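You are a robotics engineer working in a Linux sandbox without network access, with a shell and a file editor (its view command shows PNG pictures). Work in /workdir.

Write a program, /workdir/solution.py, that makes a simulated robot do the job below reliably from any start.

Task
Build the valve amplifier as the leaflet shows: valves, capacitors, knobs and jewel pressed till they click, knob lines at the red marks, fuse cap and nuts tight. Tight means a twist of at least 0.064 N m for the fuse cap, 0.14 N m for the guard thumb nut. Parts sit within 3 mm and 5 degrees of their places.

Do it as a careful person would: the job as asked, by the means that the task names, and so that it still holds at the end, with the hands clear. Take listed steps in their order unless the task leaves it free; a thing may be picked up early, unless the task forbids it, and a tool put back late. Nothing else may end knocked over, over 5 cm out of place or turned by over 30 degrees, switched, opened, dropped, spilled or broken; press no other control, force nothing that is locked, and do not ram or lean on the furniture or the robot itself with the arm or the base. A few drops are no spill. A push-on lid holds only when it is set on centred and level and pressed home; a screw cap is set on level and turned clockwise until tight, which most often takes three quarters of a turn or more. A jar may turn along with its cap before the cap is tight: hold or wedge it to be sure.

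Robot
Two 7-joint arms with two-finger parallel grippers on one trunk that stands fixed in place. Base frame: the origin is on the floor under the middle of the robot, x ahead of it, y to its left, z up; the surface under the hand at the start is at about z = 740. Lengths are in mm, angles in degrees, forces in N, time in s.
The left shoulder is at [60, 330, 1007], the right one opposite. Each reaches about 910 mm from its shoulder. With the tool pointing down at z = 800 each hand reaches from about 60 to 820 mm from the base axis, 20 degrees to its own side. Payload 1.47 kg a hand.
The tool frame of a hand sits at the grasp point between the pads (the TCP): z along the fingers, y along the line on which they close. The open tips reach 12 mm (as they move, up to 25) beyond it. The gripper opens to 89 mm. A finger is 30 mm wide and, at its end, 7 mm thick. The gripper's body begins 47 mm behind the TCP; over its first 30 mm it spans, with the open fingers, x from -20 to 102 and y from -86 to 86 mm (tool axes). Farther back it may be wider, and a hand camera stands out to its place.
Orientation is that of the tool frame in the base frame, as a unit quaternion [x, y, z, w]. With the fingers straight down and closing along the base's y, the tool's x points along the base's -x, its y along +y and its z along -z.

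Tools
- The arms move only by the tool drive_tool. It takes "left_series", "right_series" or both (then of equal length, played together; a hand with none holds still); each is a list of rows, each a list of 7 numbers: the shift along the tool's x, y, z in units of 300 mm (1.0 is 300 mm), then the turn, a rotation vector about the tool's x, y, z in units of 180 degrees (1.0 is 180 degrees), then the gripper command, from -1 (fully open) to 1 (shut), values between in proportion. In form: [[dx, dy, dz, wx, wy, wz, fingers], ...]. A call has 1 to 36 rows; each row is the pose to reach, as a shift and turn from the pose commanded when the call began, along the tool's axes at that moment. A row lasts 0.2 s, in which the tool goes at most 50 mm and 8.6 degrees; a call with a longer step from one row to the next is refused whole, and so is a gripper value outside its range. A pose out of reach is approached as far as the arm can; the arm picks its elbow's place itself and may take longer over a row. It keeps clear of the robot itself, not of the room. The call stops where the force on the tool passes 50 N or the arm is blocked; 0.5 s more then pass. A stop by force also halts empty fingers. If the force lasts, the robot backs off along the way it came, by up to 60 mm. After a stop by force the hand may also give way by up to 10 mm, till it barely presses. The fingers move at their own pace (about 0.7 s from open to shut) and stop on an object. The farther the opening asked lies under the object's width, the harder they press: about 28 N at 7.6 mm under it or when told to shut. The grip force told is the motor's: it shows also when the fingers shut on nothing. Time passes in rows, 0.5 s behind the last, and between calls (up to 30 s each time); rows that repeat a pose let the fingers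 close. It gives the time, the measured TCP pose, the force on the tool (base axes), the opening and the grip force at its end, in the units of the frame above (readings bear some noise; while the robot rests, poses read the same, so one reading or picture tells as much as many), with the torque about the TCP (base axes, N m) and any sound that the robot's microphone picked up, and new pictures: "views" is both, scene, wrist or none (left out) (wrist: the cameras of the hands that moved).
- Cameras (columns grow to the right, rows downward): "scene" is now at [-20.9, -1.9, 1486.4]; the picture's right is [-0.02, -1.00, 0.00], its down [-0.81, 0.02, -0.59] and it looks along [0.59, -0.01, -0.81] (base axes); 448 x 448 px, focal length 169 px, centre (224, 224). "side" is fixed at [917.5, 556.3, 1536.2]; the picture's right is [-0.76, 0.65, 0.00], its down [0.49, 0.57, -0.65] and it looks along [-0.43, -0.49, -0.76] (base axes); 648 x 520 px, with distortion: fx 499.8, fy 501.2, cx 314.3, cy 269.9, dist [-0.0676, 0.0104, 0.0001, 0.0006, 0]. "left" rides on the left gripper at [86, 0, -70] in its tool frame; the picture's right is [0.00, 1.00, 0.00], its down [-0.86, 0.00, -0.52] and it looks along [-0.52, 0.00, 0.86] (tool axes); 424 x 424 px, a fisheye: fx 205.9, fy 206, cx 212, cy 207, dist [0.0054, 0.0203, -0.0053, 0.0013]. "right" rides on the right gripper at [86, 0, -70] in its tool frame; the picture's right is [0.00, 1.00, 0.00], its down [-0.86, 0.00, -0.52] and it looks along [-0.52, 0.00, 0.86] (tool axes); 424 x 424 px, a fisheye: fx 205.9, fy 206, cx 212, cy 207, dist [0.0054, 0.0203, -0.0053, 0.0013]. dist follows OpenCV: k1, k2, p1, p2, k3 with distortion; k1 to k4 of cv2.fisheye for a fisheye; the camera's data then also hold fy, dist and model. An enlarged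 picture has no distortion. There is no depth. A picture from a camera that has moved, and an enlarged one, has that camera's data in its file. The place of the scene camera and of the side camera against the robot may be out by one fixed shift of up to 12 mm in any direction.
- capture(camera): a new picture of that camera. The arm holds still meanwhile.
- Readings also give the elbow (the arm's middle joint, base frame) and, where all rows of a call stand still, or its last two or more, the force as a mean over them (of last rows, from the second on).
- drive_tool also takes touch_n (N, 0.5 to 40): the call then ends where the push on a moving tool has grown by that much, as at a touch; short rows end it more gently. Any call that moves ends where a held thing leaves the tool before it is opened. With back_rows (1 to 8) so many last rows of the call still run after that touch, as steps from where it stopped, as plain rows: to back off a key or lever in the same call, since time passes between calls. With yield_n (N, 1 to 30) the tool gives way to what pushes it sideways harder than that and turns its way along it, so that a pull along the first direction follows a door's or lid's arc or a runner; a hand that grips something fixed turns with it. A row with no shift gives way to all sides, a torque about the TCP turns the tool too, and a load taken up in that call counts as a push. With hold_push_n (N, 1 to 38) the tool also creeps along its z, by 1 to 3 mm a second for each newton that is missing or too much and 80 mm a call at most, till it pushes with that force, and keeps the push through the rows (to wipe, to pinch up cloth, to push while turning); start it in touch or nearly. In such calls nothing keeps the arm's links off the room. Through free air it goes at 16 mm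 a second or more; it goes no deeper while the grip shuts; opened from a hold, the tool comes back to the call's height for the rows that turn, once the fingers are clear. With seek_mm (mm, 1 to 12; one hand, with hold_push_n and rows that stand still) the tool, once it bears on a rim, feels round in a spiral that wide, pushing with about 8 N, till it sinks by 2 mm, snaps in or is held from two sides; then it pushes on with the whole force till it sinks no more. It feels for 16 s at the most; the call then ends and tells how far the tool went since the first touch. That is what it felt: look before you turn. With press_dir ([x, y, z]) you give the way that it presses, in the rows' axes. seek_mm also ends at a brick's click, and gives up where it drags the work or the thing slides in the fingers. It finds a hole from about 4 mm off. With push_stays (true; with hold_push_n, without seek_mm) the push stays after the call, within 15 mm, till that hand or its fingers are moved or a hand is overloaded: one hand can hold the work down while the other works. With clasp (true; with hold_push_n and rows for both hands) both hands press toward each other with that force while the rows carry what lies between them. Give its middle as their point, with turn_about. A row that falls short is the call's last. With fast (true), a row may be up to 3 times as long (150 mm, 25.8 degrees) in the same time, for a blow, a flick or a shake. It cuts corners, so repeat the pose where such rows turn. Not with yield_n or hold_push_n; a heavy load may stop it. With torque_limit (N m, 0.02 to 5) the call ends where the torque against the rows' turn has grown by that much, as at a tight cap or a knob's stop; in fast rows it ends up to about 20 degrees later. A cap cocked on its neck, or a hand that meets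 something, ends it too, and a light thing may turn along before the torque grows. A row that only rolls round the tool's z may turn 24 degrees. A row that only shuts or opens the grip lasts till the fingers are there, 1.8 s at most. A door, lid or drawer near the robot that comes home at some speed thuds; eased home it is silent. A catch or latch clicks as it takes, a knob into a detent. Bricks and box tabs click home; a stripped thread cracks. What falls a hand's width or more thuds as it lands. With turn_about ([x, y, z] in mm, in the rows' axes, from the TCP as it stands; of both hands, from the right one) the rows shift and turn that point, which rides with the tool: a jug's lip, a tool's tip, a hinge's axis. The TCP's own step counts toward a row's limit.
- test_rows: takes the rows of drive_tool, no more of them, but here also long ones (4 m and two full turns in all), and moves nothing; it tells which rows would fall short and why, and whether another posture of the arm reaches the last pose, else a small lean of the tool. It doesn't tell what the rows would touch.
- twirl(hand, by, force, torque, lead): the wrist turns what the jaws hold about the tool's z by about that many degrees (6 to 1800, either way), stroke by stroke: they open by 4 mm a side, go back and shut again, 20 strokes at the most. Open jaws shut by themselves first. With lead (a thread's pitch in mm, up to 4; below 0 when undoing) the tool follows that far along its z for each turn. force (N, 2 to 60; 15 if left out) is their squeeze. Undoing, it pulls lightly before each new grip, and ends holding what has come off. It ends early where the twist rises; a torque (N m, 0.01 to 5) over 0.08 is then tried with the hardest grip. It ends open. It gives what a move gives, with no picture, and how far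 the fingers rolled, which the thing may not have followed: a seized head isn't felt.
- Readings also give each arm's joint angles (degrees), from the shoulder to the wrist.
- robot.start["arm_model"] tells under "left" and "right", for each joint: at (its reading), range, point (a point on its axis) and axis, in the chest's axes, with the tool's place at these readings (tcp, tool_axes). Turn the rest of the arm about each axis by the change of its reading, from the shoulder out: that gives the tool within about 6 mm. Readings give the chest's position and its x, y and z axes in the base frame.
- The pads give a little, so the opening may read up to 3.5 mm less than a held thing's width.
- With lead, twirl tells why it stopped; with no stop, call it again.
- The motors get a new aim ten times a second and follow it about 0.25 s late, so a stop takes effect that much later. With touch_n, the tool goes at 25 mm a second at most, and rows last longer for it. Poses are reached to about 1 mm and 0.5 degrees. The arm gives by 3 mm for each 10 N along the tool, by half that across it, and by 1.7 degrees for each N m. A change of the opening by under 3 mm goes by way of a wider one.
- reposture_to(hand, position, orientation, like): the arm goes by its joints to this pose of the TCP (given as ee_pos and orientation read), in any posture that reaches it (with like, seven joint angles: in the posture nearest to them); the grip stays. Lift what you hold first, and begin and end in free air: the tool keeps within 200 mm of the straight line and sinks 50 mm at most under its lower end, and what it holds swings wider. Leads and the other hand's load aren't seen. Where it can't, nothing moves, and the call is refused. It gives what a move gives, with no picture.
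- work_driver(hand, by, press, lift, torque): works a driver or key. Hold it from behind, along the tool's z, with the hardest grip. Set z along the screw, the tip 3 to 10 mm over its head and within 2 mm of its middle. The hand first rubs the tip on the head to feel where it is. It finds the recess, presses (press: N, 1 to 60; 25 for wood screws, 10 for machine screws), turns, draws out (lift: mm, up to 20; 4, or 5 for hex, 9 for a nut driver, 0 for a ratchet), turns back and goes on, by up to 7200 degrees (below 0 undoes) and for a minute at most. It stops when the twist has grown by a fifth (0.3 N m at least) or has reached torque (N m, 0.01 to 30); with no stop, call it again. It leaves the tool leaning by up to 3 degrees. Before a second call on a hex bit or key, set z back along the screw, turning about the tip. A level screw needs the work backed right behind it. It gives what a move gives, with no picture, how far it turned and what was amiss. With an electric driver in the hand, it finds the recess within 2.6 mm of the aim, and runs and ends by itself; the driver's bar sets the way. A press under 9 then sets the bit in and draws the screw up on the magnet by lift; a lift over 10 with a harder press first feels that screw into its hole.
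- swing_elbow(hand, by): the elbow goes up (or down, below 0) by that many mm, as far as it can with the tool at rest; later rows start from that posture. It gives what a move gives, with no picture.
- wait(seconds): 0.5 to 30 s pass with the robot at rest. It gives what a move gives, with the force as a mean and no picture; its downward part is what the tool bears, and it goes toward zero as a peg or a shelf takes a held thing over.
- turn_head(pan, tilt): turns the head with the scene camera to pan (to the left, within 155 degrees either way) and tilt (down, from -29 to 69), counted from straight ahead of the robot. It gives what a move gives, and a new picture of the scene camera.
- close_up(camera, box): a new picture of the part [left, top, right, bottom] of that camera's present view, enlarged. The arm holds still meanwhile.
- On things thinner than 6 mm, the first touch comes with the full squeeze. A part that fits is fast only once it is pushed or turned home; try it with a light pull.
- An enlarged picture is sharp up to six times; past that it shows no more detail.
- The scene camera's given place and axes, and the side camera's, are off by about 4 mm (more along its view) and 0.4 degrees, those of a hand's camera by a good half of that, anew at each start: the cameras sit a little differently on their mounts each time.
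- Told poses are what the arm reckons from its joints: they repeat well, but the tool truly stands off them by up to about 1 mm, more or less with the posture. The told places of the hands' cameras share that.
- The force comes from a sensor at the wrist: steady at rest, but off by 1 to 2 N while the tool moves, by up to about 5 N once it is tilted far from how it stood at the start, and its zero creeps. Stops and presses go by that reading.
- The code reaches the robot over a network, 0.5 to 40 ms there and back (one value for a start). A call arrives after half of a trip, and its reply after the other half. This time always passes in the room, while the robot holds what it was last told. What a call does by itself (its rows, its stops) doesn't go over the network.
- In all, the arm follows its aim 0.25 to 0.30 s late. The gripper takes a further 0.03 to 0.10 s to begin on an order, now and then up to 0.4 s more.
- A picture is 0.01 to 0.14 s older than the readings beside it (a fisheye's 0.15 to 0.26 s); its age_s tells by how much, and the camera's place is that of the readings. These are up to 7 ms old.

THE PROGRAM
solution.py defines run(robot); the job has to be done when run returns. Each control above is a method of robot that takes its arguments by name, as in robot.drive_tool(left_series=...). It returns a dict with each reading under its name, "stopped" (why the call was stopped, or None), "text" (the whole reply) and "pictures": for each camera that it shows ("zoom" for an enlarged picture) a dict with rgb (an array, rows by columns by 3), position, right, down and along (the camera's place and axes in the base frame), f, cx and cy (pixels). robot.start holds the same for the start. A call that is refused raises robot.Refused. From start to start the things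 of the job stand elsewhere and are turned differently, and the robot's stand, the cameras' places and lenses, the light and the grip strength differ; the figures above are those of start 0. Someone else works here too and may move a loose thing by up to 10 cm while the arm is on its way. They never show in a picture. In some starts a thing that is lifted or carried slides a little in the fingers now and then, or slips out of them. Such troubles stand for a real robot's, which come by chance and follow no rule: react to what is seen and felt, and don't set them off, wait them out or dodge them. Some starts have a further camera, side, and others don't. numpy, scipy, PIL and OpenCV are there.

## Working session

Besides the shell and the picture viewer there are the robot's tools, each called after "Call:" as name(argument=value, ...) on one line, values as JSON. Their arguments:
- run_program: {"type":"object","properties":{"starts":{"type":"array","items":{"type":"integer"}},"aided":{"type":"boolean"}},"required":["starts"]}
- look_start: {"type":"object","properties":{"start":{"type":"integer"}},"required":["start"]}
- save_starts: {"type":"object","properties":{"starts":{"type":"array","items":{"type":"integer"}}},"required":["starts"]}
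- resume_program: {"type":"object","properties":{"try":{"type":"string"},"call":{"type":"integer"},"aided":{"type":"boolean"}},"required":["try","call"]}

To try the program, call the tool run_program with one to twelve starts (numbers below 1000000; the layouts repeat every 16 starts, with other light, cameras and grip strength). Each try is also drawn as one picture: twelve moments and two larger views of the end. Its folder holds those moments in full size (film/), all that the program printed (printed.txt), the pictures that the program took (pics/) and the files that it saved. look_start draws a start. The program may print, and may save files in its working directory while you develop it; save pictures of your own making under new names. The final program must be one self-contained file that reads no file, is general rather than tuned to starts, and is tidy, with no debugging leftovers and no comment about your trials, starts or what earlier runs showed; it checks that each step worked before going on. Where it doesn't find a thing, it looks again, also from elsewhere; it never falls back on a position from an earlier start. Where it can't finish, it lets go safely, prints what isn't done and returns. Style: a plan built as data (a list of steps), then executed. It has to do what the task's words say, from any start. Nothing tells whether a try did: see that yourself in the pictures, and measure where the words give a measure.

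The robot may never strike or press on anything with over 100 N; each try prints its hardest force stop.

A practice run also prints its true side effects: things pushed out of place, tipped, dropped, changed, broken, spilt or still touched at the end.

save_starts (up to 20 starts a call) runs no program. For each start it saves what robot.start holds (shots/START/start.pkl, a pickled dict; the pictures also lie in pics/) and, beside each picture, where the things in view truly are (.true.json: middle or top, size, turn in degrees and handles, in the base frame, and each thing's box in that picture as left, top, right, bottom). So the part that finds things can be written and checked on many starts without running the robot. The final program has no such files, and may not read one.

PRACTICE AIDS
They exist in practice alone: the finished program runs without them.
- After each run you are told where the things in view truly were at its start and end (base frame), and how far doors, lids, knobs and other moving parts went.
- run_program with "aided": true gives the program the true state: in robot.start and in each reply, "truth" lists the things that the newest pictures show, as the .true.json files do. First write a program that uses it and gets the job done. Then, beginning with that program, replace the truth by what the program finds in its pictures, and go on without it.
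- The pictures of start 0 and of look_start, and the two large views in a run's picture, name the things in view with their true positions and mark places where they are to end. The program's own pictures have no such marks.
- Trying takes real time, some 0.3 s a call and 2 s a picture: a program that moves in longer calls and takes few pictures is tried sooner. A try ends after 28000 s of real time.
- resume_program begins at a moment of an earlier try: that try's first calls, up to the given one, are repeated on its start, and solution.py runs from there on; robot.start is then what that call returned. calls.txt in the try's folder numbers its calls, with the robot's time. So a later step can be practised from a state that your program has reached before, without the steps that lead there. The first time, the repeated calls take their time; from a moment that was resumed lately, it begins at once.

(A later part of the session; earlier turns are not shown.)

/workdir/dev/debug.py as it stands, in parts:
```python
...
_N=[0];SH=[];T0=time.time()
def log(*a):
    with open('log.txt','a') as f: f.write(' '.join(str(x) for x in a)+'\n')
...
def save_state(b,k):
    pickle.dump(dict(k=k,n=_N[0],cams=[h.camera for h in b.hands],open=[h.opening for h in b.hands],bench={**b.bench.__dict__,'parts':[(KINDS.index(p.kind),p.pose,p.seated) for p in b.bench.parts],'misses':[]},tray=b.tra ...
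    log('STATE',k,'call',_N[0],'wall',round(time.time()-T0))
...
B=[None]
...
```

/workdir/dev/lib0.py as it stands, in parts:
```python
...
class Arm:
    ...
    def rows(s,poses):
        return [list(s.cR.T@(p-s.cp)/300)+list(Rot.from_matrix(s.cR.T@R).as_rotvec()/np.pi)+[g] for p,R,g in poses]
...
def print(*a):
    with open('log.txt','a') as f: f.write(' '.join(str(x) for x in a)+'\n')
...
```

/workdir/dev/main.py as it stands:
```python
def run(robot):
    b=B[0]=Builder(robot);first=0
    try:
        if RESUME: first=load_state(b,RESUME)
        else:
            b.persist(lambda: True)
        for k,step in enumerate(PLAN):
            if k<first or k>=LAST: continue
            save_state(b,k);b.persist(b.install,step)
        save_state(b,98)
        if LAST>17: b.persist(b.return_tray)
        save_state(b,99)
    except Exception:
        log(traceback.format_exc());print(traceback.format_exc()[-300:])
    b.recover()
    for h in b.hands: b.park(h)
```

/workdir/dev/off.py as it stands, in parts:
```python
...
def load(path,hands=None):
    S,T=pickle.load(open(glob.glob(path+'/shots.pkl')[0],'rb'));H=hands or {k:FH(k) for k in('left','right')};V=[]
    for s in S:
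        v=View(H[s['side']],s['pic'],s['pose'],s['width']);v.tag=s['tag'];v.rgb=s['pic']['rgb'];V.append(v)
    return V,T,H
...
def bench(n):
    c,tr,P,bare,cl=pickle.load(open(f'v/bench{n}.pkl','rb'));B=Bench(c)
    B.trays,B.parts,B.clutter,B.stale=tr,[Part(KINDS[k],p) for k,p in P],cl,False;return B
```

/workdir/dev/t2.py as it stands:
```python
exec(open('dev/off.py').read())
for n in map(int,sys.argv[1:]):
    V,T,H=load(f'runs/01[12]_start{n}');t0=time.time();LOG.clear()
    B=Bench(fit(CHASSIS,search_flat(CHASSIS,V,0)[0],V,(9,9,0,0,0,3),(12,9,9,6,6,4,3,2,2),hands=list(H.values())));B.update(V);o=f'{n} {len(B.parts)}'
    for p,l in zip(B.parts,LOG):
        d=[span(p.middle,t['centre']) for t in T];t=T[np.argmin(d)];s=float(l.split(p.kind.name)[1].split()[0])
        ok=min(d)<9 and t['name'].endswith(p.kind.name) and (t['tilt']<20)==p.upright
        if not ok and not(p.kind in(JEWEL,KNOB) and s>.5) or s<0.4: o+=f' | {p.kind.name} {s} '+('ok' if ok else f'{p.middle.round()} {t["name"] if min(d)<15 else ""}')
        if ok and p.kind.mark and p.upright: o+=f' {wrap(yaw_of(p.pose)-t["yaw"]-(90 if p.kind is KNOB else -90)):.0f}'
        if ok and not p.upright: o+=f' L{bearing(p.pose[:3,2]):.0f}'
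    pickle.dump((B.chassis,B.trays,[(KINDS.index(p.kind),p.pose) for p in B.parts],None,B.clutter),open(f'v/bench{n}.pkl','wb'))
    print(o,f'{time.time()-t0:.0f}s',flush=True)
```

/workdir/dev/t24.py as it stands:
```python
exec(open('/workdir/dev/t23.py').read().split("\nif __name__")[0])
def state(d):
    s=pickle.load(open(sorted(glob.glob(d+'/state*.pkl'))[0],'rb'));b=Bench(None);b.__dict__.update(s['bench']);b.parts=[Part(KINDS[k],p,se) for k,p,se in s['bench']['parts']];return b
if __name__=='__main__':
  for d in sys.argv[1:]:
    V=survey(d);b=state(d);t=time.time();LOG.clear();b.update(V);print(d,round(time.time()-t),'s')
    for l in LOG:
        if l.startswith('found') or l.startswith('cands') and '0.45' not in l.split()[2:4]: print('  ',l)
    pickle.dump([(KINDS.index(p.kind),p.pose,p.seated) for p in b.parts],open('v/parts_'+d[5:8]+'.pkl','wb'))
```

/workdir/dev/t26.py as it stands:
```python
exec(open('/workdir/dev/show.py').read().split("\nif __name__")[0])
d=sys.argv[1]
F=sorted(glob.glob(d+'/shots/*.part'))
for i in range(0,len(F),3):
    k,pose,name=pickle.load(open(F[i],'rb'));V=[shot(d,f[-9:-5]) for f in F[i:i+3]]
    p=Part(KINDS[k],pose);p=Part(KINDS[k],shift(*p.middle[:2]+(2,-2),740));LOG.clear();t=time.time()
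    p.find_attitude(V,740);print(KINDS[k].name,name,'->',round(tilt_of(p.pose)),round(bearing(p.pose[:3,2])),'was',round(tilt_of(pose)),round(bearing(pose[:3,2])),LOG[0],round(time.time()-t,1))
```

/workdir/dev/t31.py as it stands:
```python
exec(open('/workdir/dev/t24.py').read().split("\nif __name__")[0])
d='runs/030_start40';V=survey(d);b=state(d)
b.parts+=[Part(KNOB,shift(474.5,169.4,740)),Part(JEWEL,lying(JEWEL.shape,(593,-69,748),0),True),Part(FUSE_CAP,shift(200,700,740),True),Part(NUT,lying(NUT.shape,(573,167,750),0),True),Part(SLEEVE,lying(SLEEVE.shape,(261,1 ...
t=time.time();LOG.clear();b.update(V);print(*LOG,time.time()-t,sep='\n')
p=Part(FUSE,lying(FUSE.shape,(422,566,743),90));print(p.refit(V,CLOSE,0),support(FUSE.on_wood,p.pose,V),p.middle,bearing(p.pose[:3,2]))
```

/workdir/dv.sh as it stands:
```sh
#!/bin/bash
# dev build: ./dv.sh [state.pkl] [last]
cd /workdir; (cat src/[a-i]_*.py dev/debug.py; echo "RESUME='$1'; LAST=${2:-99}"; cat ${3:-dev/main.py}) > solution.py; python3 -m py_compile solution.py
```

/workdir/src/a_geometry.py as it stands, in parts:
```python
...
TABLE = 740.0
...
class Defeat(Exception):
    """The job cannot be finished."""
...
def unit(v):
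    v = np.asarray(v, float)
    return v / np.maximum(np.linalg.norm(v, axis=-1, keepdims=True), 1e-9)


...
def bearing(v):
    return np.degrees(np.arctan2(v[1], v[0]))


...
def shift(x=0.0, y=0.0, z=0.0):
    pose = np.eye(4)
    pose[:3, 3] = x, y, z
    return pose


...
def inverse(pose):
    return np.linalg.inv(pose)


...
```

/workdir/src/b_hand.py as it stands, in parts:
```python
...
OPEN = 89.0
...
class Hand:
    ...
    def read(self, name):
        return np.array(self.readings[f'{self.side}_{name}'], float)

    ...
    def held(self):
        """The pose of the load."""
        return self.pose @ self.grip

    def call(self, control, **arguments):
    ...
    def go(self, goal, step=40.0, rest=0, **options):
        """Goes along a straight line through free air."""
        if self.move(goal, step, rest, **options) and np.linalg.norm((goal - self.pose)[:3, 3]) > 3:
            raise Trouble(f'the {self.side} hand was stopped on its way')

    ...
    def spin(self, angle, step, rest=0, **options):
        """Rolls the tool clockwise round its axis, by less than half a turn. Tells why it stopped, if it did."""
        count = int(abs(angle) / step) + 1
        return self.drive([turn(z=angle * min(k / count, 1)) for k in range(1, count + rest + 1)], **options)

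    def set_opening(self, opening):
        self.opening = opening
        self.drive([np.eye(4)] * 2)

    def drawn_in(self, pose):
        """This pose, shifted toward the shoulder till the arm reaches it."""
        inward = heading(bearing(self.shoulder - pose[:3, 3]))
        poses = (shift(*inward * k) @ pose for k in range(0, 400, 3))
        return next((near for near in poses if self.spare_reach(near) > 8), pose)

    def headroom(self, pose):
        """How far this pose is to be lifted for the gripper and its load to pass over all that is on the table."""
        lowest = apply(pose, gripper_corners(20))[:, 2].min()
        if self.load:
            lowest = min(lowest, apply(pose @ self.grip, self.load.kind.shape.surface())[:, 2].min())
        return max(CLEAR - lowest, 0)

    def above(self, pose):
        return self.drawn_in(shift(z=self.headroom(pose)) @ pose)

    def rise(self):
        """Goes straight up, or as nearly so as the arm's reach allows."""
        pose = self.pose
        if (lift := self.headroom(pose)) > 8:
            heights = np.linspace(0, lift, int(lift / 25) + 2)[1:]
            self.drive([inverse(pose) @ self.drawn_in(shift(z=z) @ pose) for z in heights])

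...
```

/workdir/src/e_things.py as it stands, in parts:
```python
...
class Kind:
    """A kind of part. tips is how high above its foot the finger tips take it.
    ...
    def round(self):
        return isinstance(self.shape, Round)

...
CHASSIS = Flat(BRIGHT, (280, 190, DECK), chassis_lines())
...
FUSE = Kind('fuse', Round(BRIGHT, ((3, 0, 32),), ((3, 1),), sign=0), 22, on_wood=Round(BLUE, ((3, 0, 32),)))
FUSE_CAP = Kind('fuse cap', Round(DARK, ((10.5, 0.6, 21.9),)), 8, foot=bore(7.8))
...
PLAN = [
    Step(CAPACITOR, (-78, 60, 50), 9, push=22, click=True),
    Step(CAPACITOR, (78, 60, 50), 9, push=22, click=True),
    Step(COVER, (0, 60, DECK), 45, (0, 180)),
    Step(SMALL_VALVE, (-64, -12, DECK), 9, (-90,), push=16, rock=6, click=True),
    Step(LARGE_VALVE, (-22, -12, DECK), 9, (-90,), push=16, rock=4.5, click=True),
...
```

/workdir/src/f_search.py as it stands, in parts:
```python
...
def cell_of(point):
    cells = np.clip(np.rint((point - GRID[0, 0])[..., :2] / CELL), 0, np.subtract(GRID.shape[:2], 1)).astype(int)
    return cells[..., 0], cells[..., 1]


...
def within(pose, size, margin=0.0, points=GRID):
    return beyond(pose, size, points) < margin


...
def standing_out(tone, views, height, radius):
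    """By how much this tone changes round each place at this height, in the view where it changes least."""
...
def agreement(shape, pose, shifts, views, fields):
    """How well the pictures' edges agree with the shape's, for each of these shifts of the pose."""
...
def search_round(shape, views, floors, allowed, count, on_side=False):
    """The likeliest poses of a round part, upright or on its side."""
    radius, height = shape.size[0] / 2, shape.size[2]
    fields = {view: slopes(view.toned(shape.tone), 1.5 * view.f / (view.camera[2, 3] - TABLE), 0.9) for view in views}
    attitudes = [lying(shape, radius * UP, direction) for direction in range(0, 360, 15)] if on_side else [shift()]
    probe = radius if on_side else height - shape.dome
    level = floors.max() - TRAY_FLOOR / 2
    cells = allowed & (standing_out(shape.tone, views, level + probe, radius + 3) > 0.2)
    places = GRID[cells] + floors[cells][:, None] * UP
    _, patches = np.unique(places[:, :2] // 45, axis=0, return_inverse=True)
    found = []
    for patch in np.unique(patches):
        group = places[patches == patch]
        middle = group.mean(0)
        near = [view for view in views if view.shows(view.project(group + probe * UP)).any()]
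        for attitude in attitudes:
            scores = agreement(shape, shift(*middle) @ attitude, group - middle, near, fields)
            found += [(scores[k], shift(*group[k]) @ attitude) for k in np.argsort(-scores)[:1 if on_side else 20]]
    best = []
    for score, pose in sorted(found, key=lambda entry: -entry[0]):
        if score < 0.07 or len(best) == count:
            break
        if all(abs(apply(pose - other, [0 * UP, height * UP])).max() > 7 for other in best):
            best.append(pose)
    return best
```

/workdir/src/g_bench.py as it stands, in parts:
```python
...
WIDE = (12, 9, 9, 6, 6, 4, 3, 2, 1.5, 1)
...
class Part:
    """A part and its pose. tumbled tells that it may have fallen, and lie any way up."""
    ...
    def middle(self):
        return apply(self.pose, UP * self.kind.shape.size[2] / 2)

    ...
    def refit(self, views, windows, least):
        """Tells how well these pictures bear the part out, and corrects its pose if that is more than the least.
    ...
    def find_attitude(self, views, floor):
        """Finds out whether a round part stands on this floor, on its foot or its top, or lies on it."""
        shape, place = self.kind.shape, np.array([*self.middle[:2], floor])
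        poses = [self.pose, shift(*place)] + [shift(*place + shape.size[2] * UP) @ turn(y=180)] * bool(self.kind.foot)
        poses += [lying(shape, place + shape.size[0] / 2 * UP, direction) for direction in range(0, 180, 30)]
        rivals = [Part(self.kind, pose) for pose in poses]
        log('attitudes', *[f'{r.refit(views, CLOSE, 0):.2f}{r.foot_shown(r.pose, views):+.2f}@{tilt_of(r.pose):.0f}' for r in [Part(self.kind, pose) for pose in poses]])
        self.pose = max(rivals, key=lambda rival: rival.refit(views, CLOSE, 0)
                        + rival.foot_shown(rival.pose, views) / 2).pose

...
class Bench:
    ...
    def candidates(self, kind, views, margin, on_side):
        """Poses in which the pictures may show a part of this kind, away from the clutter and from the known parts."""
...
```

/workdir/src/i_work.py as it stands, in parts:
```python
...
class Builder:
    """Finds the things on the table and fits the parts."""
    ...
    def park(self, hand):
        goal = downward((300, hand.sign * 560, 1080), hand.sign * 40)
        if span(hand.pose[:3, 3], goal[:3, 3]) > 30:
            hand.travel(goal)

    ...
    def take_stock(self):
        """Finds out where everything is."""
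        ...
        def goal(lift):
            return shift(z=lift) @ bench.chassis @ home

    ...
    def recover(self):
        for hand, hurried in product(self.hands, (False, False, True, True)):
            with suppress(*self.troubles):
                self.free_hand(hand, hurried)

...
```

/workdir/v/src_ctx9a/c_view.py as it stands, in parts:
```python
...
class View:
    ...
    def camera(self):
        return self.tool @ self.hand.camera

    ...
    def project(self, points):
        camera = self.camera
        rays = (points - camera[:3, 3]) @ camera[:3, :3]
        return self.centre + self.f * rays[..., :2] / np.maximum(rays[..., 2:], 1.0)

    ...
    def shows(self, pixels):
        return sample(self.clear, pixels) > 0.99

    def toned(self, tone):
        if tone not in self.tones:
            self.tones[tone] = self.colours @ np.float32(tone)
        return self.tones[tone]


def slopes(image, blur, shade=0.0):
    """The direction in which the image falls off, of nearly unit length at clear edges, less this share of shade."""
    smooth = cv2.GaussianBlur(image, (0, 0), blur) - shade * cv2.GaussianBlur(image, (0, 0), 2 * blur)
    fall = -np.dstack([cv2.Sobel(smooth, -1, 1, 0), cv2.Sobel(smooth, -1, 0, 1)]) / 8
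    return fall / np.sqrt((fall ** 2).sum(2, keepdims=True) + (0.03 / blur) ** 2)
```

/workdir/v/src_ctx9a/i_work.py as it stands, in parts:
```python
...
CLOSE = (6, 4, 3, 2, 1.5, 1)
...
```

```bash
cd /workdir && sed -i 's/for p,l in zip(B.parts,LOG):/for p,l in zip(B.parts,[l for l in LOG if l.startswith("found")]):/' dev/t2.py && cat >> dev/t31.py <<'E'
shape=FUSE.on_wood;b.parts=[q for q in b.parts if q.kind is not FUSE]
near=[v for v in V if v.shows(v.project(p.middle[None]))[0]]
fields = {view: slopes(view.toned(shape.tone), 1.5 * view.f / (view.camera[2, 3] - TABLE), 0.9) for view in V}
print(agreement(shape,p.pose,np.array([(x,0,0) for x in np.arange(-4,4.1,1)]),near,fields),standing_out(shape.tone,V,3+3,6)[cell_of(p.middle)],b.clutter[cell_of(p.middle)])
for q in b.candidates(FUSE,V,0,True)[-16:]:
    r=Part(FUSE,q);n=[v for v in V if v.shows(v.project(r.middle[None]))[0]];print(r.middle,round(bearing(q[:3,2])),agreement(shape,q,np.zeros((1,3)),n,fields),round(r.refit(V,CLOSE,0),2))
E
export OMP_NUM_THREADS=1 OPENBLAS_NUM_THREADS=1; python3 dev/t31.py > v/o1.txt & python3 dev/t2.py 16 17 18 19 > v/o2.txt; wait; cat v/o1.txt v/o2.txt
```

```text
cands fuse 0.36 0.51[421 557 756]0 0.50[773 -85 756]0 0.42[379 -20 805]0 0.40[631 315 762]0
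found fuse 0.51 [420.87 556.54 755.99] up 0
19.125193119049072
0.4526726964434315 0.5318468911965444 [421.7  568.73 743.  ] 91.0029964787106
[-0.1   0.02  0.17  0.31  0.37  0.34  0.21  0.04 -0.08] 0.1651168018579483 False
[723. 204. 749.] 180 [0.05] 0.38
[711. 204. 749.] 180 [-0.05] 0.34
[723. 204. 749.] 15 [0.05] 0.38
[726. 204. 749.] 45 [0.04] 0.28
[717. 204. 749.] 30 [0.04] 0.27
[720. 204. 749.] -15 [-0.03] 0.37
[ 726. -177.  749.] 135 [0.04] 0.26
[714. 204. 749.] -150 [0.04] 0.26
[ 522. -597.  743.] -90 [0.29] 0.4
[ 522. -597.  743.] 90 [0.29] 0.4
[ 561. -597.  743.] 90 [0.27] 0.42
[ 561. -597.  743.] -90 [0.27] 0.42
[ 486. -600.  743.] -90 [0.29] 0.33
[ 486. -600.  743.] 90 [0.29] 0.33
[ 636. -597.  743.] -90 [0.24] 0.43
[ 636. -597.  743.] 90 [0.24] 0.43
16 17 1 1 -1 -1 0 -2 36s
17 17 1 -0 -0 2 L121 50s
18 17 0 1 -2 -4 0 57s
19 17 -1 1 0 0 5 -0 33s
```

```bash
cd /workdir && python3 - <<'E'
def sub(f,a,b,n=1):
    s=open(f).read();assert s.count(a)==n,(f,a,s.count(a));open(f,'w').write(s.replace(a,b))
sub('src/f_search.py',"level + probe, radius + 3) > 0.2)","level + probe, radius + 3) > min(radius / 25, 0.2))")
sub('src/g_bench.py',"r.refit(views, CLOSE, 0)","r.refit(views, WIDE, 0)")
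sub('src/g_bench.py',"rival.refit(views, CLOSE, 0)","rival.refit(views, WIDE, 0)")
E
cat > dev/m_slip.py <<'E'
def truth_of(b,kind):
    seen={}
    for t in b.hands[0].readings.get('truth') or []:
        if kind.name in t['name']: seen[str(np.round(t['centre']))]=t['tilt']
    return seen
def run(robot):
    b=B[0]=Builder(robot);rng=np.random.default_rng(int(abs(robot.start['left_ee_pos'][1])*10+abs(robot.start['right_ee_pos'][0])*1000)+SALT)
    real_seat=b.seat;todo=[]
    def screw(hand,twist,width,level):
        for _ in range(2): hand.spin(40,6,rest=2,hold_push_n=3)
        if hand.load.kind is FUSE_CAP: return
    b.screw=screw
    def seat(t,step):
        if not todo: return real_seat(t,step)
        todo.pop();h=t.hand;goal=h.above(t.goal@inverse(h.grip));way=np.zeros(3)
        if rng.random()<.4: h.go(shift(z=rng.uniform(.3,1)*h.headroom(h.pose))@h.pose)
        else:
            h.rise();d=(goal-h.pose)[:3,3]*(1,1,0);f=rng.uniform(0,1);way=unit(d)*rng.uniform(0,22)*(f<.85)
            h.go(h.drawn_in(shift(*d*f-way*4)@h.pose))
        p0=h.pose;rows=[];load=h.load;h.load=None
        for i in range(1,7):
            s=inverse(p0)@shift(*way*min(i,5))@p0
            rows.append([*(s[:3,3]/300).tolist(),0,0,0,1.0 if i<2 else float(1-2*min(t.width+8,OPEN)/OPEN)])
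        h.opening=t.width+8;h.call('drive_tool',**{h.side+'_series':rows});h.load=load
        log('DROP',step.kind.name,h.held[:3,3],way,'over deck' if within(b.bench.chassis,CHASSIS.size,0,h.held[:3,3]) else '')
        h.set_opening(0)
    b.seat=seat
    try:
        b.persist(lambda: True)
        for k,step in enumerate(list(PLAN)):
            if k>=LAST: continue
            save_state(b,k);todo[:]=[1]*(rng.random()<CHANCE.get(step.kind.name,0));n=len(todo)
            try:
                b.persist(b.install,step)
                if n: log('RECOVERED',step.kind.name)
            except Defeat as e:
                log('DEFEAT',step.kind.name,e);PLAN.remove(step);b.bench.parts=[p for p in b.bench.parts if p.seated or p.kind is not step.kind];b.bench.stale=True;b.bench.misses=[]
        save_state(b,99)
    except Exception:
        log(traceback.format_exc());print(traceback.format_exc()[-300:])
    b.recover()
    for h in b.hands: b.park(h)
SALT=0
CHANCE={'capacitor':.2,'transformer cover':.2,'small valve':.25,'large valve':.2,'fuse':.4,'fuse cap':.45,'jewel':.45,'knob':.1,'sleeve':.3,'guard plate':0,'thumb nut':.3}
_persist=Builder.persist
def persist(self,work,*arguments):
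    misses=0
    for _ in range(14):
        try:
            log('STEP',[a.kind.name for a in arguments],self.hands[0].readings['clock'])
            if not self.bench or self.bench.stale:
                if self.bench: log('SURVEY',_N[0]);save_state(self,1000+_N[0])
                self.take_stock()
                if arguments: log('TRUTH',{str(np.round(t['centre'])):t['tilt'] for f in sorted(os.listdir('shots'))[-48:] for t in pickle.load(open('shots/'+f,'rb'))['truth'] or [] if t['name'].endswith(arguments[0].kind.name)})
            if work(*arguments): return
        except self.troubles as trouble:
            log('TROUBLE',trouble);self.recover()
            misses+='not where' in str(trouble) or 'is found' in str(trouble) or 'out of reach' in str(trouble)
            if misses>3: break
    raise Defeat('many tries')
Builder.persist=persist
E
export OMP_NUM_THREADS=1 OPENBLAS_NUM_THREADS=1; (python3 dev/t31.py | head -4; python3 dev/t26.py runs/033_start40 | cut -c1-40;  python3 dev/t2.py 20 21 22 23 24) > v/o1.txt & python3 dev/t2.py 25 26 27 28 29 30 31 > v/o2.txt; wait; cat v/o1.txt v/o2.txt
```

```text
cands fuse 0.36 0.51[421 557 756]0 0.50[773 -85 756]0 0.44[422 569 743]90 0.44[422 569 743]90
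found fuse 0.51 [420.87 556.54 755.99] up 0
20.40482497215271
0.4526726964434315 0.5318468911965444 [421.7  568.73 743.  ] 91.0029964787106
jewel side -> 90 170 was 90 169 attitude
jewel inverted -> 90 -28 was 91 -28 atti
jewel side2 -> 89 -147 was 91 -146 attit
jewel upright -> 0 51 was 0 130 attitude
fuse cap side -> 90 -101 was 90 -101 att
fuse cap inverted -> 180 54 was 180 179 
knob side -> 90 -113 was 90 -114 attitud
knob inverted -> 90 -18 was 90 -19 attit
knob side2 -> 90 -158 was 90 -159 attitu
knob upright -> 0 26 was 28 -126 attitud
20 17 -2 1 -0 2 0 1 36s
21 17 -0 -0 -1 -3 0 34s
22 17 -1 1 2 0 -0 L24 61s
23 17 -1 0 1 -0 0 1 L6 46s
24 17 1 0 -2 3 -1 35s
25 17 1 -1 -1 2 4 35s
26 17 1 -1 -10 2 -1 34s
27 17 -0 -0 -1 -0 -2 33s
28 17 -0 -1 -2 1 L-15 L-9 L11 72s
29 17 0 -0 -1 0 -0 L59 46s
30 17 0 0 29 -1 -1 34s
31 17 1 -1 -0 1 1 34s
```

```bash
cd /workdir
./dv.sh "" 99 dev/m_slip.py
```

```text
(no output)
```

Call:
run_program(starts=[32,35,38,41,44,45], aided=true)

```text
start 32: the program ran to its end; ended at 1583 s after 1296 calls; force stops 0; side effects: none; picture: runs/034_start32/film.png
truly, at the start (base frame, mm): amplifier chassis middle [479.0, -28.0, 815.0], turned 29.0 degrees; guard plate middle [700.0, 285.0, 757.0], turned -90.0 degrees; transformer cover middle [612.0, 360.0, 771.0], turned -90.0 degrees; fuse middle [542.0, 200.0, 762.0], turned -90.0 degrees; spacer sleeve middle [620.0, 260.0, 788.0], turned -90.0 degrees; spacer sleeve middle [620.0, 200.0, 788.0], turned -90.0 degrees; fuse cap middle [420.0, 210.0, 751.0], turned 145.0 degrees; guard thumb nut middle [530.0, 361.0, 753.0], turned -24.0 degrees; guard thumb nut middle [452.0, 350.0, 747.0], turned -78.0 degrees; large valve middle [662.0, -260.0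, 782.0], turned -62.0 degrees; small valve middle [589.0, -262.0, 773.0], turned -107.0 degrees; capacitor middle [593.0, -379.0, 773.0], turned 74.0 degrees; pointer knob middle [519.0, -266.0, 755.0], turned -57.0 degrees; large valve middle [812.0, -312.0, 776.0], turned -162.0 degrees; small valve middle [594.0, -336.0, 773.0], turned -32.0 degrees; capacitor middle [750.0, -347.0, 767.0], turned 61.0 degrees
truly, at the end (base frame, mm): amplifier chassis middle [510.0, 41.0, 815.0], turned -4.0 degrees; guard plate middle [509.0, 29.0, 865.0], turned -3.0 degrees; transformer cover middle [514.0, 101.0, 814.0], turned -4.0 degrees; fuse middle [605.0, -36.0, 805.0], turned 162.0 degrees; spacer sleeve middle [397.0, 36.0, 831.0], turned -94.0 degrees; spacer sleeve middle [451.0, 86.0, 796.0], turned -31.0 degrees; fuse cap middle [605.0, -36.0, 818.0], turned 150.0 degrees; guard thumb nut middle [621.0, 21.0, 891.0], turned -42.0 degrees; guard thumb nut middle [397.0, 36.0, 891.0], turned 145.0 degrees; large valve middle [487.0, 29.0, 825.0], turned -4.0 degrees; small valve middle [445.0, 31.0, 816.0], turned -2.0 degrees; capacitor middle [436.0, 106.0, 818.0], turned 160.0 degrees; pointer knob middle [540.0, -31.0, 800.0], turned 2.0 degrees; large valve middle [531.0, 26.0, 825.0], turned -4.0 degrees; small valve middle [573.0, 22.0, 816.0], turned -6.0 degrees; capacitor middle [591.0, 96.0, 818.0], turned -3.0 degrees

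start 35: the program ran to its end; ended at 1831 s after 1404 calls; force stops 0; side effects: none; picture: runs/034_start35/film.png
truly, at the start (base frame, mm): amplifier chassis middle [589.0, -117.0, 815.0], turned 10.0 degrees; guard plate middle [716.0, 208.0, 757.0], turned -86.0 degrees; transformer cover middle [630.0, 255.0, 771.0], turned 15.0 degrees; spacer sleeve middle [639.0, 177.0, 788.0], turned -86.0 degrees; spacer sleeve middle [643.0, 117.0, 788.0], turned -86.0 degrees; fuse cap middle [390.0, 76.0, 751.0], turned -145.0 degrees; guard thumb nut middle [399.0, 345.0, 747.0], turned -90.0 degrees; guard thumb nut middle [428.0, 301.0, 747.0], turned 47.0 degrees; large valve middle [732.0, -273.0, 776.0], turned 72.0 degrees; small valve middle [647.0, -281.0, 767.0], turned 67.0 degrees; capacitor middle [598.0, -497.0, 773.0], turned -11.0 degrees; pointer knob middle [522.0, -345.0, 755.0], turned -24.0 degrees; large valve middle [671.0, -451.0, 782.0], turned 127.0 degrees; small valve middle [583.0, -437.0, 773.0], turned -91.0 degrees; capacitor middle [779.0, -460.0, 767.0], turned 162.0 degrees; pointer knob middle [523.0, -423.0, 755.0], turned 141.0 degrees
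truly, at the end (base frame, mm): amplifier chassis middle [518.0, -37.0, 815.0], turned -11.0 degrees; guard plate middle [516.0, -49.0, 876.0], turned -11.0 degrees; transformer cover middle [530.0, 22.0, 814.0], turned -11.0 degrees; spacer sleeve middle [406.0, -28.0, 831.0], turned -158.0 degrees; spacer sleeve middle [626.0, -71.0, 831.0], turned -108.0 degrees; fuse cap middle [603.0, -125.0, 818.0], turned 54.0 degrees; guard thumb nut middle [406.0, -28.0, 891.0], turned 165.0 degrees; guard thumb nut middle [626.0, -70.0, 891.0], turned 22.0 degrees; large valve middle [494.0, -47.0, 825.0], turned -11.0 degrees; small valve middle [578.0, -63.0, 817.0], turned -10.0 degrees; capacitor middle [453.0, 37.0, 818.0], turned -67.0 degrees; pointer knob middle [471.0, -99.0, 800.0], turned -10.0 degrees; large valve middle [537.0, -55.0, 825.0], turned -12.0 degrees; small valve middle [452.0, -38.0, 817.0], turned -11.0 degrees; capacitor middle [606.0, 7.0, 818.0], turned 152.0 degrees; pointer knob middle [540.0, -113.0, 800.0], turned -11.0 degrees

start 38: the program ran to its end; ended at 1741 s after 1276 calls; force stops 0; side effects: none; picture: runs/034_start38/film.png
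truly, at the start (base frame, mm): amplifier chassis middle [557.0, -34.0, 815.0], turned -67.0 degrees; guard plate middle [700.0, 285.0, 757.0], turned -90.0 degrees; transformer cover middle [612.0, 360.0, 771.0], turned -90.0 degrees; spacer sleeve middle [620.0, 260.0, 788.0], turned -90.0 degrees; spacer sleeve middle [620.0, 200.0, 788.0], turned -90.0 degrees; fuse cap middle [406.0, 341.0, 751.0], turned 54.0 degrees; guard thumb nut middle [659.0, 470.0, 747.0], turned -84.0 degrees; guard thumb nut middle [520.0, 355.0, 753.0], turned -72.0 degrees; large valve middle [737.0, -172.0, 776.0], turned 40.0 degrees; small valve middle [600.0, -244.0, 773.0], turned 112.0 degrees; capacitor middle [640.0, -395.0, 773.0], turned -94.0 degrees; pointer knob middle [551.0, -233.0, 755.0], turned -169.0 degrees; large valve middle [783.0, -310.0, 755.0], turned -66.0 degrees; small valve middle [642.0, -346.0, 773.0], turned -91.0 degrees; capacitor middle [765.0, -404.0, 767.0], turned -164.0 degrees; pointer knob middle [550.0, -297.0, 755.0], turned 79.0 degrees
truly, at the end (base frame, mm): amplifier chassis middle [570.0, -40.0, 815.0], turned -92.0 degrees; guard plate middle [558.0, -39.0, 876.0], turned -92.0 degrees; transformer cover middle [630.0, -42.0, 814.0], turned -92.0 degrees; spacer sleeve middle [562.0, 72.0, 831.0], turned -156.0 degrees; spacer sleeve middle [554.0, -151.0, 831.0], turned -152.0 degrees; fuse cap middle [497.0, -137.0, 818.0], turned -31.0 degrees; guard thumb nut middle [554.0, -151.0, 891.0], turned 104.0 degrees; guard thumb nut middle [562.0, 73.0, 891.0], turned -155.0 degrees; large valve middle [557.0, -17.0, 825.0], turned -92.0 degrees; small valve middle [558.0, 25.0, 816.0], turned -94.0 degrees; capacitor middle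 [633.0, 37.0, 818.0], turned -97.0 degrees; pointer knob middle [499.0, -72.0, 800.0], turned -92.0 degrees; large valve middle [555.0, -61.0, 825.0], turned -92.0 degrees; small valve middle [554.0, -103.0, 816.0], turned -94.0 degrees; capacitor middle [627.0, -120.0, 818.0], turned -46.0 degrees; pointer knob middle [501.0, -2.0, 800.0], turned -93.0 degrees

start 41: the program ran to its end; ended at 1379 s after 1022 calls; force stops 0; side effects: none; picture: runs/034_start41/film.png
truly, at the start (base frame, mm): amplifier chassis middle [425.0, -34.0, 815.0], turned -135.0 degrees; guard plate middle [650.0, 285.0, 757.0], turned -90.0 degrees; transformer cover middle [663.0, 93.0, 765.0], turned 83.0 degrees; fuse middle [492.0, 200.0, 762.0], turned -90.0 degrees; spacer sleeve middle [570.0, 260.0, 788.0], turned -90.0 degrees; spacer sleeve middle [570.0, 200.0, 788.0], turned -90.0 degrees; fuse cap middle [466.0, 299.0, 757.0], turned 17.0 degrees; guard thumb nut middle [452.0, 475.0, 747.0], turned -143.0 degrees; guard thumb nut middle [357.0, 335.0, 747.0], turned 158.0 degrees; large valve middle [686.0, -134.0, 776.0], turned -112.0 degrees; small valve middle [588.0, -238.0, 773.0], turned 62.0 degrees; capacitor middle [593.0, -427.0, 773.0], turned 26.0 degrees; pointer knob middle [534.0, -246.0, 755.0], turned -68.0 degrees; large valve middle [793.0, -341.0, 776.0], turned -36.0 degrees; small valve middle [590.0, -351.0, 773.0], turned -105.0 degrees; capacitor middle [775.0, -431.0, 767.0], turned -55.0 degrees
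truly, at the end (base frame, mm): amplifier chassis middle [425.0, -34.0, 815.0], turned -135.0 degrees; guard plate middle [417.0, -25.0, 876.0], turned -134.0 degrees; transformer cover middle [468.0, -76.0, 814.0], turned 45.0 degrees; fuse middle [305.0, -55.0, 805.0], turned 138.0 degrees; spacer sleeve middle [338.0, -105.0, 831.0], turned -90.0 degrees; spacer sleeve middle [495.0, 54.0, 831.0], turned -180.0 degrees; fuse cap middle [305.0, -56.0, 818.0], turned -4.0 degrees; guard thumb nut middle [338.0, -105.0, 891.0], turned 123.0 degrees; guard thumb nut middle [495.0, 54.0, 891.0], turned -23.0 degrees; large valve middle [431.0, -9.0, 825.0], turned -136.0 degrees; small valve middle [460.0, 22.0, 816.0], turned -137.0 degrees; capacitor middle [522.0, -21.0, 818.0], turned 131.0 degrees; pointer knob middle [351.0, -10.0, 800.0], turned -135.0 degrees; large valve middle [400.0, -40.0, 825.0], turned -134.0 degrees; small valve middle [371.0, -70.0, 816.0], turned -136.0 degrees; capacitor middle [413.0, -132.0, 818.0], turned -54.0 degrees

start 44: the program ran to its end; ended at 3545 s after 2874 calls; force stops 0; side effects: va power on the floor; picture: runs/034_start44/film.png
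truly, at the start (base frame, mm): amplifier chassis middle [591.0, 1.0, 815.0], turned 158.0 degrees; guard plate middle [750.0, 335.0, 757.0], turned -90.0 degrees; transformer cover middle [662.0, 410.0, 771.0], turned -90.0 degrees; fuse middle [592.0, 250.0, 762.0], turned -90.0 degrees; spacer sleeve middle [670.0, 310.0, 788.0], turned -90.0 degrees; spacer sleeve middle [670.0, 250.0, 788.0], turned -90.0 degrees; fuse cap middle [531.0, 330.0, 751.0], turned -144.0 degrees; guard thumb nut middle [809.0, 501.0, 747.0], turned 142.0 degrees; guard thumb nut middle [605.0, 418.0, 753.0], turned 12.0 degrees; large valve middle [800.0, -125.0, 776.0], turned -35.0 degrees; small valve middle [629.0, -227.0, 773.0], turned 128.0 degrees; capacitor middle [690.0, -373.0, 758.0], turned -99.0 degrees; pointer knob middle [584.0, -237.0, 755.0], turned 7.0 degrees; large valve middle [819.0, -282.0, 754.0], turned -76.0 degrees; small valve middle [650.0, -280.0, 773.0], turned -36.0 degrees; capacitor middle [888.0, -336.0, 752.0], turned 76.0 degrees
truly, at the end (base frame, mm): amplifier chassis middle [478.0, 28.0, 815.0], turned 125.0 degrees; guard plate middle [488.0, 35.0, 876.0], turned -55.0 degrees; transformer cover middle [430.0, -7.0, 814.0], turned -55.0 degrees; fuse middle [477.0, 150.0, 805.0], turned -153.0 degrees; spacer sleeve middle [553.0, -56.0, 831.0], turned 178.0 degrees; spacer sleeve middle [423.0, 127.0, 831.0], turned -100.0 degrees; fuse cap middle [477.0, 150.0, 818.0], turned 178.0 degrees; guard thumb nut middle [423.0, 126.0, 891.0], turned 33.0 degrees; guard thumb nut middle [553.0, -56.0, 891.0], turned -91.0 degrees; large valve middle [502.0, 18.0, 825.0], turned 125.0 degrees; small valve middle [527.0, -16.0, 816.0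], turned 124.0 degrees; capacitor middle [474.0, -70.0, 818.0], turned 132.0 degrees; pointer knob middle [515.0, 97.0, 800.0], turned 125.0 degrees; large valve middle [261.0, 112.0, 13.0], turned 5.0 degrees; small valve middle [452.0, 88.0, 816.0], turned 127.0 degrees; capacitor middle [384.0, 57.0, 818.0], turned -133.0 degrees

start 45: the program ran to its end; ended at 3995 s after 3356 calls; force stops 0; side effects: none; picture: runs/034_start45/film.png
truly, at the start (base frame, mm): amplifier chassis middle [627.0, 82.0, 815.0], turned -94.0 degrees; guard plate middle [756.0, 423.0, 757.0], turned -87.0 degrees; transformer cover middle [665.0, 469.0, 771.0], turned -70.0 degrees; fuse middle [603.0, 331.0, 762.0], turned -87.0 degrees; spacer sleeve middle [678.0, 394.0, 788.0], turned -87.0 degrees; spacer sleeve middle [681.0, 334.0, 788.0], turned -87.0 degrees; fuse cap middle [589.0, 441.0, 757.0], turned 43.0 degrees; guard thumb nut middle [385.0, 469.0, 747.0], turned 46.0 degrees; guard thumb nut middle [505.0, 476.0, 747.0], turned 67.0 degrees; large valve middle [830.0, -185.0, 776.0], turned -121.0 degrees; small valve middle [789.0, -33.0, 767.0], turned 135.0 degrees; capacitor middle [663.0, -285.0, 758.0], turned -33.0 degrees; pointer knob middle [596.0, -175.0, 755.0], turned -62.0 degrees; large valve middle [873.0, -245.0, 776.0], turned -35.0 degrees; small valve middle [644.0, -250.0, 773.0], turned -41.0 degrees; capacitor middle [843.0, -331.0, 767.0], turned -30.0 degrees
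truly, at the end (base frame, mm): amplifier chassis middle [514.0, 77.0, 815.0], turned -94.0 degrees; guard plate middle [502.0, 79.0, 876.0], turned -95.0 degrees; transformer cover middle [472.0, 319.0, 765.0], turned 172.0 degrees; fuse middle [436.0, -17.0, 805.0], turned -92.0 degrees; spacer sleeve middle [511.0, 190.0, 831.0], turned -153.0 degrees; spacer sleeve middle [493.0, -33.0, 831.0], turned -151.0 degrees; fuse cap middle [471.0, 315.0, 755.0], turned 59.0 degrees; guard thumb nut middle [511.0, 190.0, 891.0], turned -39.0 degrees; guard thumb nut middle [493.0, -33.0, 891.0], turned -34.0 degrees; large valve middle [502.0, 100.0, 825.0], turned -94.0 degrees; small valve middle [496.0, 15.0, 816.0], turned -97.0 degrees; capacitor middle [580.0, 150.0, 818.0], turned -16.0 degrees; pointer knob middle [442.0, 48.0, 800.0], turned -95.0 degrees; large valve middle [499.0, 57.0, 825.0], turned -94.0 degrees; small valve middle [506.0, 142.0, 816.0], turned -95.0 degrees; capacitor middle [568.0, -5.0, 818.0], turned 85.0 degrees
```

```bash
cd /workdir; for d in runs/034_*; do echo "== $d"; awk '/^DROP/{p=1} p&&/^(DROP|TROUBLE|TRUTH|found|transfer|RECOVERED|DEFEAT|REFUSED|drag|Trace)/{print} /^(RECOVERED|DEFEAT)/{p=0}' $d/log.txt | sed -E 's/  +/ /g' | cut -c1-170; done
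```

```text
== runs/034_start32
DROP fuse cap [446.24 174.14 938.66] [ 4.17 -5.82 0. ] 
TROUBLE the fuse cap slipped out of the fingers
found fuse cap 0.85 [434.37 204.08 750.97] up 0
TRUTH {'[434. 204. 751.]': 0}
transfer fuse cap right True 4.6 lean 0 0 [600.48 -40.41 803. ]
RECOVERED fuse cap
DROP sleeve [404.12 44.21 939.34] [-0. -0. -0.] over deck
TROUBLE the sleeve slipped out of the fingers
found sleeve 0.52 [428.82 132.19 789.59] lying 90
TRUTH {'[620. 260. 788.]': 0, '[451. 86. 796.]': 90}
transfer sleeve left True 4.7 lean 0 0 [397.38 35.62 789. ]
RECOVERED sleeve
== runs/034_start35
DROP large valve [ 506.91 -144.67 939.62] [-5.73 3.28 0. ] over deck
TROUBLE the large valve slipped out of the fingers
found large valve 0.62 [ 458.96 -163.52 802.96] lying 90
TRUTH {'[ 460. -165. 803.]': 91, '[ 671. -451. 782.]': 0}
transfer large valve left False 7.2 lean 0 90 [462.8 156.44 754. ]
transfer large valve left False 14.1 lean 40 50 [462. 63. 740.]
transfer large valve right True 5.8 lean 0 0 [ 464.4 -119.93 789. ]
RECOVERED large valve
DROP fuse cap [462.6 4.38 939.87] [ 6.39 -6.29 -0. ] 
TROUBLE the fuse cap slipped out of the fingers
found fuse cap 0.8 [414.82 32.4 750.52] lying 90
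TRUTH {'[414. 32. 751.]': 90}
transfer fuse cap left False 16.4 lean 60 30 [432. 132. 740.]
transfer fuse cap right True 4.6 lean 0 0 [ 599.16 -130.07 803. ]
RECOVERED fuse cap
DROP jewel [ 483.95 -383.81 939.33] [-1.85 4.73 0. ] 
TROUBLE the jewel slipped out of the fingers
found jewel 0.77 [ 491.32 -399.17 746.9 ] up 0
TRUTH {}
transfer jewel right True 14.5 lean 10 10 [407.03 -87.08 789. ]
RECOVERED jewel
DROP thumb nut [527.29 109.08 941.22] [ 8.61 -16.62 -0. ] 
TROUBLE the thumb nut slipped out of the fingers
found thumb nut 0.54 [497.63 162.94 747.12] up 0
TRUTH {'[406. -28. 891.]': 0, '[498. 163. 747.]': 0}
transfer thumb nut right True 9.0 lean 0 0 [626.37 -69.6 878. ]
RECOVERED thumb nut
== runs/034_start38
DROP large valve [ 632.78 -128.42 939.55] [-16.7 11.77 0. ] 
TROUBLE the large valve slipped out of the fingers
found large valve 0.72 [ 687.59 -162.01 776.86] up 0
TRUTH {'[ 689. -164. 776.]': 0, '[ 783. -310. 755.]': 91}
transfer large valve right True 5.9 lean 0 0 [488.22 -16.42 789. ]
RECOVERED large valve
DROP large valve [ 360.37 -150.21 913.02] [0. 0. 0.] 
TROUBLE the large valve slipped out of the fingers
found large valve 0.84 [ 360.01 -150.49 776.86] up 0
TRUTH {'[487. -17. 825.]': 0, '[ 359. -151. 776.]': 0}
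transfer large valve left True 5.4 lean 0 0 [507.94 -55.81 789. ]
RECOVERED large valve
DROP jewel [ 500.11 -260.57 939.21] [-6.97 20.64 0. ] 
TROUBLE the jewel slipped out of the fingers
found jewel 0.82 [ 521.36 -328.64 752.89] up 0
TRUTH {}
drag right [632.12 -62.75 824.02] 72 [-10 40 0]
transfer jewel right True 6.3 lean 0 0 [503.29 62.54 789. ]
RECOVERED jewel
== runs/034_start41
DROP fuse [491.35 199.98 890.61] [0. 0. 0.] 
TROUBLE the fuse slipped out of the fingers
found fuse 0.62 [491.81 199.4 762.08] up 0
TRUTH {'[492. 199. 762.]': 0}
transfer fuse left True 3.6 lean 0 0 [304.39 -55.69 789. ]
RECOVERED fuse
== runs/034_start44
DROP large valve [706.78 -74.11 939.68] [-10.11 6.69 0. ] 
TROUBLE the large valve slipped out of the fingers
found large valve 0.73 [ 774.75 -103.32 776.86] up 0
TRUTH {'[ 774. -105. 776.]': 0, '[ 819. -282. 754.]': 91}
transfer large valve right True 12.7 lean 10 10 [558.24 21.23 789. ]
RECOVERED large valve
DROP large valve [518.98 -40.42 938.13] [ 0.12 15.6 -0. ] over deck
TROUBLE the large valve slipped out of the fingers
found large valve 0.51 [ 484.75 -111.85 753.5 ] lying 90
TRUTH {'[559. 23. 825.]': 0, '[ 484. -112. 753.]': 92}
transfer large valve right False 14.7 lean 30 60 [ 381. -102. 740.]
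REFUSED [ 363.98 -114.01 993.97]
TROUBLE the large valve does not get down to its spot
found large valve 0.32 [ 779.34 -322.65 776.79] up 0
TRUTH {'[559. 23. 825.]': 0, '[261. 112. 13.]': 91}
TROUBLE the large valve is not where it was seen
found large valve 0.38 [454.95 1.17 803. ] lying 90
TRUTH {'[559. 23. 825.]': 0, '[261. 112. 13.]': 91}
TROUBLE the large valve is not where it was seen
found large valve 0.42 [591. 458.82 759.98] lying 90
TRUTH {'[559. 23. 825.]': 0, '[261. 112. 13.]': 91}
TROUBLE the large valve is out of reach
found large valve 0.33 [ 731.18 -378.53 760.02] lying 90
TRUTH {'[559. 23. 825.]': 0, '[261. 112. 13.]': 91}
TROUBLE the large valve is not where it was seen
DEFEAT large valve many tries
DROP small valve [ 652.59 -277.61 831. ] [0. 0. 0.] 
TROUBLE the small valve slipped out of the fingers
found small valve 0.56 [ 651.91 -278.87 774.32] up 0
TRUTH {'[596. 1. 816.]': 0, '[ 652. -280. 773.]': 0}
transfer small valve right True 4.5 lean 0 0 [484.54 65.9 789. ]
RECOVERED small valve
DROP fuse [591.36 250.72 834.54] [0. 0. 0.] 
TROUBLE the fuse slipped out of the fingers
found fuse 0.58 [592.06 251.34 762.01] up 0
TRUTH {'[592. 251. 762.]': 0}
transfer fuse left True 3.6 lean 0 0 [484.08 134.12 789. ]
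RECOVERED fuse
DROP jewel [ 582.7 -264.09 939.64] [ 0.5 12.66 0. ] 
TROUBLE the jewel slipped out of the fingers
found jewel 0.74 [ 710.02 -237.97 754.09] lying 90
TRUTH {}
transfer jewel right False 25.7 lean 50 40 [ 450. -222. 740.]
transfer jewel left False 32.6 lean 60 120 [466.06 290.51 748. ]
transfer jewel left False 3.6 lean 0 90 [495.14 546.05 748. ]
transfer jewel left False 21.2 lean 60 30 [462. 285. 740.]
transfer jewel left True 5.6 lean 0 0 [592.45 -13.34 789. ]
RECOVERED jewel
DROP sleeve [578.64 25.6 939.95] [-1.35 -4.25 0. ] over deck
TROUBLE the sleeve slipped out of the fingers
found sleeve 0.7 [583.62 38.79 831.41] up 0
TRUTH {'[584. 39. 831.]': 0, '[670. 250. 788.]': 0}
transfer sleeve left True 5.1 lean 0 0 [552.49 -56.18 789. ]
RECOVERED sleeve
== runs/034_start45
DROP transformer cover [633.7 332.51 940.03] [-1.97 -8.45 0. ] 
TROUBLE the transformer cover slipped out of the fingers
found transformer cover 0.49 [564.55 388.39 771.1 ] up 0
TRUTH {'[564. 386. 775.]': 175}
transfer transformer cover left True 6.0 lean 0 0 [574.16 73.12 789. ]
TROUBLE the transformer cover does not go home
transfer transformer cover left True 5.6 lean 0 0 [574.76 73.5 789. ]
TROUBLE the transformer cover does not go into its seat
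transfer transformer cover left True 5.6 lean 0 0 [574.82 73.7 789. ]
TROUBLE the transformer cover does not go into its seat
transfer transformer cover left True 5.6 lean 0 0 [574.78 73.69 789. ]
TROUBLE the transformer cover does not go into its seat
transfer transformer cover left True 5.6 lean 0 0 [574.86 73.64 789. ]
TROUBLE the transformer cover does not go into its seat
transfer transformer cover left True 5.6 lean 0 0 [574.91 73.52 789. ]
TROUBLE the transformer cover does not go into its seat
transfer transformer cover left True 5.6 lean 0 0 [574.6 73.86 789. ]
TROUBLE the transformer cover does not go into its seat
transfer transformer cover left True 5.7 lean 0 0 [574.91 73.73 789. ]
TROUBLE the transformer cover does not go into its seat
transfer transformer cover left True 5.7 lean 0 0 [574.89 73.61 789. ]
TROUBLE the transformer cover does not go into its seat
transfer transformer cover left True 5.6 lean 0 0 [574.91 73.56 789. ]
TROUBLE the transformer cover does not go into its seat
transfer transformer cover left True 5.6 lean 0 0 [574.89 73.52 789. ]
TROUBLE the transformer cover does not go into its seat
transfer transformer cover left True 5.6 lean 0 0 [574.9 73.52 789. ]
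TROUBLE the transformer cover does not go into its seat
transfer transformer cover left True 5.6 lean 0 0 [575.12 73.67 789. ]
TROUBLE the transformer cover does not go into its seat
DEFEAT transformer cover many tries
DROP fuse cap [485.88 126.84 940.07] [-1.1 -3.33 0. ] over deck
TROUBLE the fuse cap slipped out of the fingers
found fuse cap 0.82 [464.02 96.67 799.56] lying 90
TRUTH {}
transfer fuse cap left False 35.1 lean 60 30 [474. 312. 740.]
TROUBLE the fuse cap does not get down to its spot
found fuse cap 0.47 [ 644.12 -247.18 756.93] up 0
TRUTH {'[471. 316. 755.]': 0}
TROUBLE the fuse cap is out of reach
found fuse cap 0.42 [470.82 316.75 751.03] up 0
TRUTH {'[471. 316. 755.]': 0}
transfer fuse cap left True 4.5 lean 0 0 [436.87 -16.27 803. ]
TROUBLE the fuse cap is not where it was seen
found fuse cap 0.41 [470.93 315.27 751.04] up 0
TRUTH {'[471. 315. 755.]': 0}
transfer fuse cap left True 4.6 lean 0 0 [436.91 -16.4 803. ]
TROUBLE the fuse cap is not where it was seen
found fuse cap 0.41 [801.45 542.41 750.51] lying 90
TRUTH {'[471. 315. 755.]': 0}
TROUBLE the fuse cap is not where it was seen
DEFEAT fuse cap many tries
DROP jewel [ 550.27 -238.23 939.44] [-2.38 10.24 0. ] 
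TROUBLE the jewel slipped out of the fingers
found jewel 0.72 [ 506.02 -296.66 748.15] lying 90
TRUTH {}
transfer jewel right False 24.7 lean 60 30 [ 450. -147. 740.]
REFUSED [ 438.11 -164.11 969.85]
REFUSED [ 438.11 -164.11 976.23]
TROUBLE the jewel does not get down to its spot
REFUSED [ 429.24 -145.26 969.85]
REFUSED [ 429.24 -145.26 976.23]
REFUSED [ 429.24 -145.26 969.85]
REFUSED [ 429.24 -145.26 976.23]
found jewel 0.76 [ 452.36 -236.79 746.99] up 0
TRUTH {}
transfer jewel right True 5.7 lean 0 0 [452.52 183.13 789. ]
RECOVERED jewel
```

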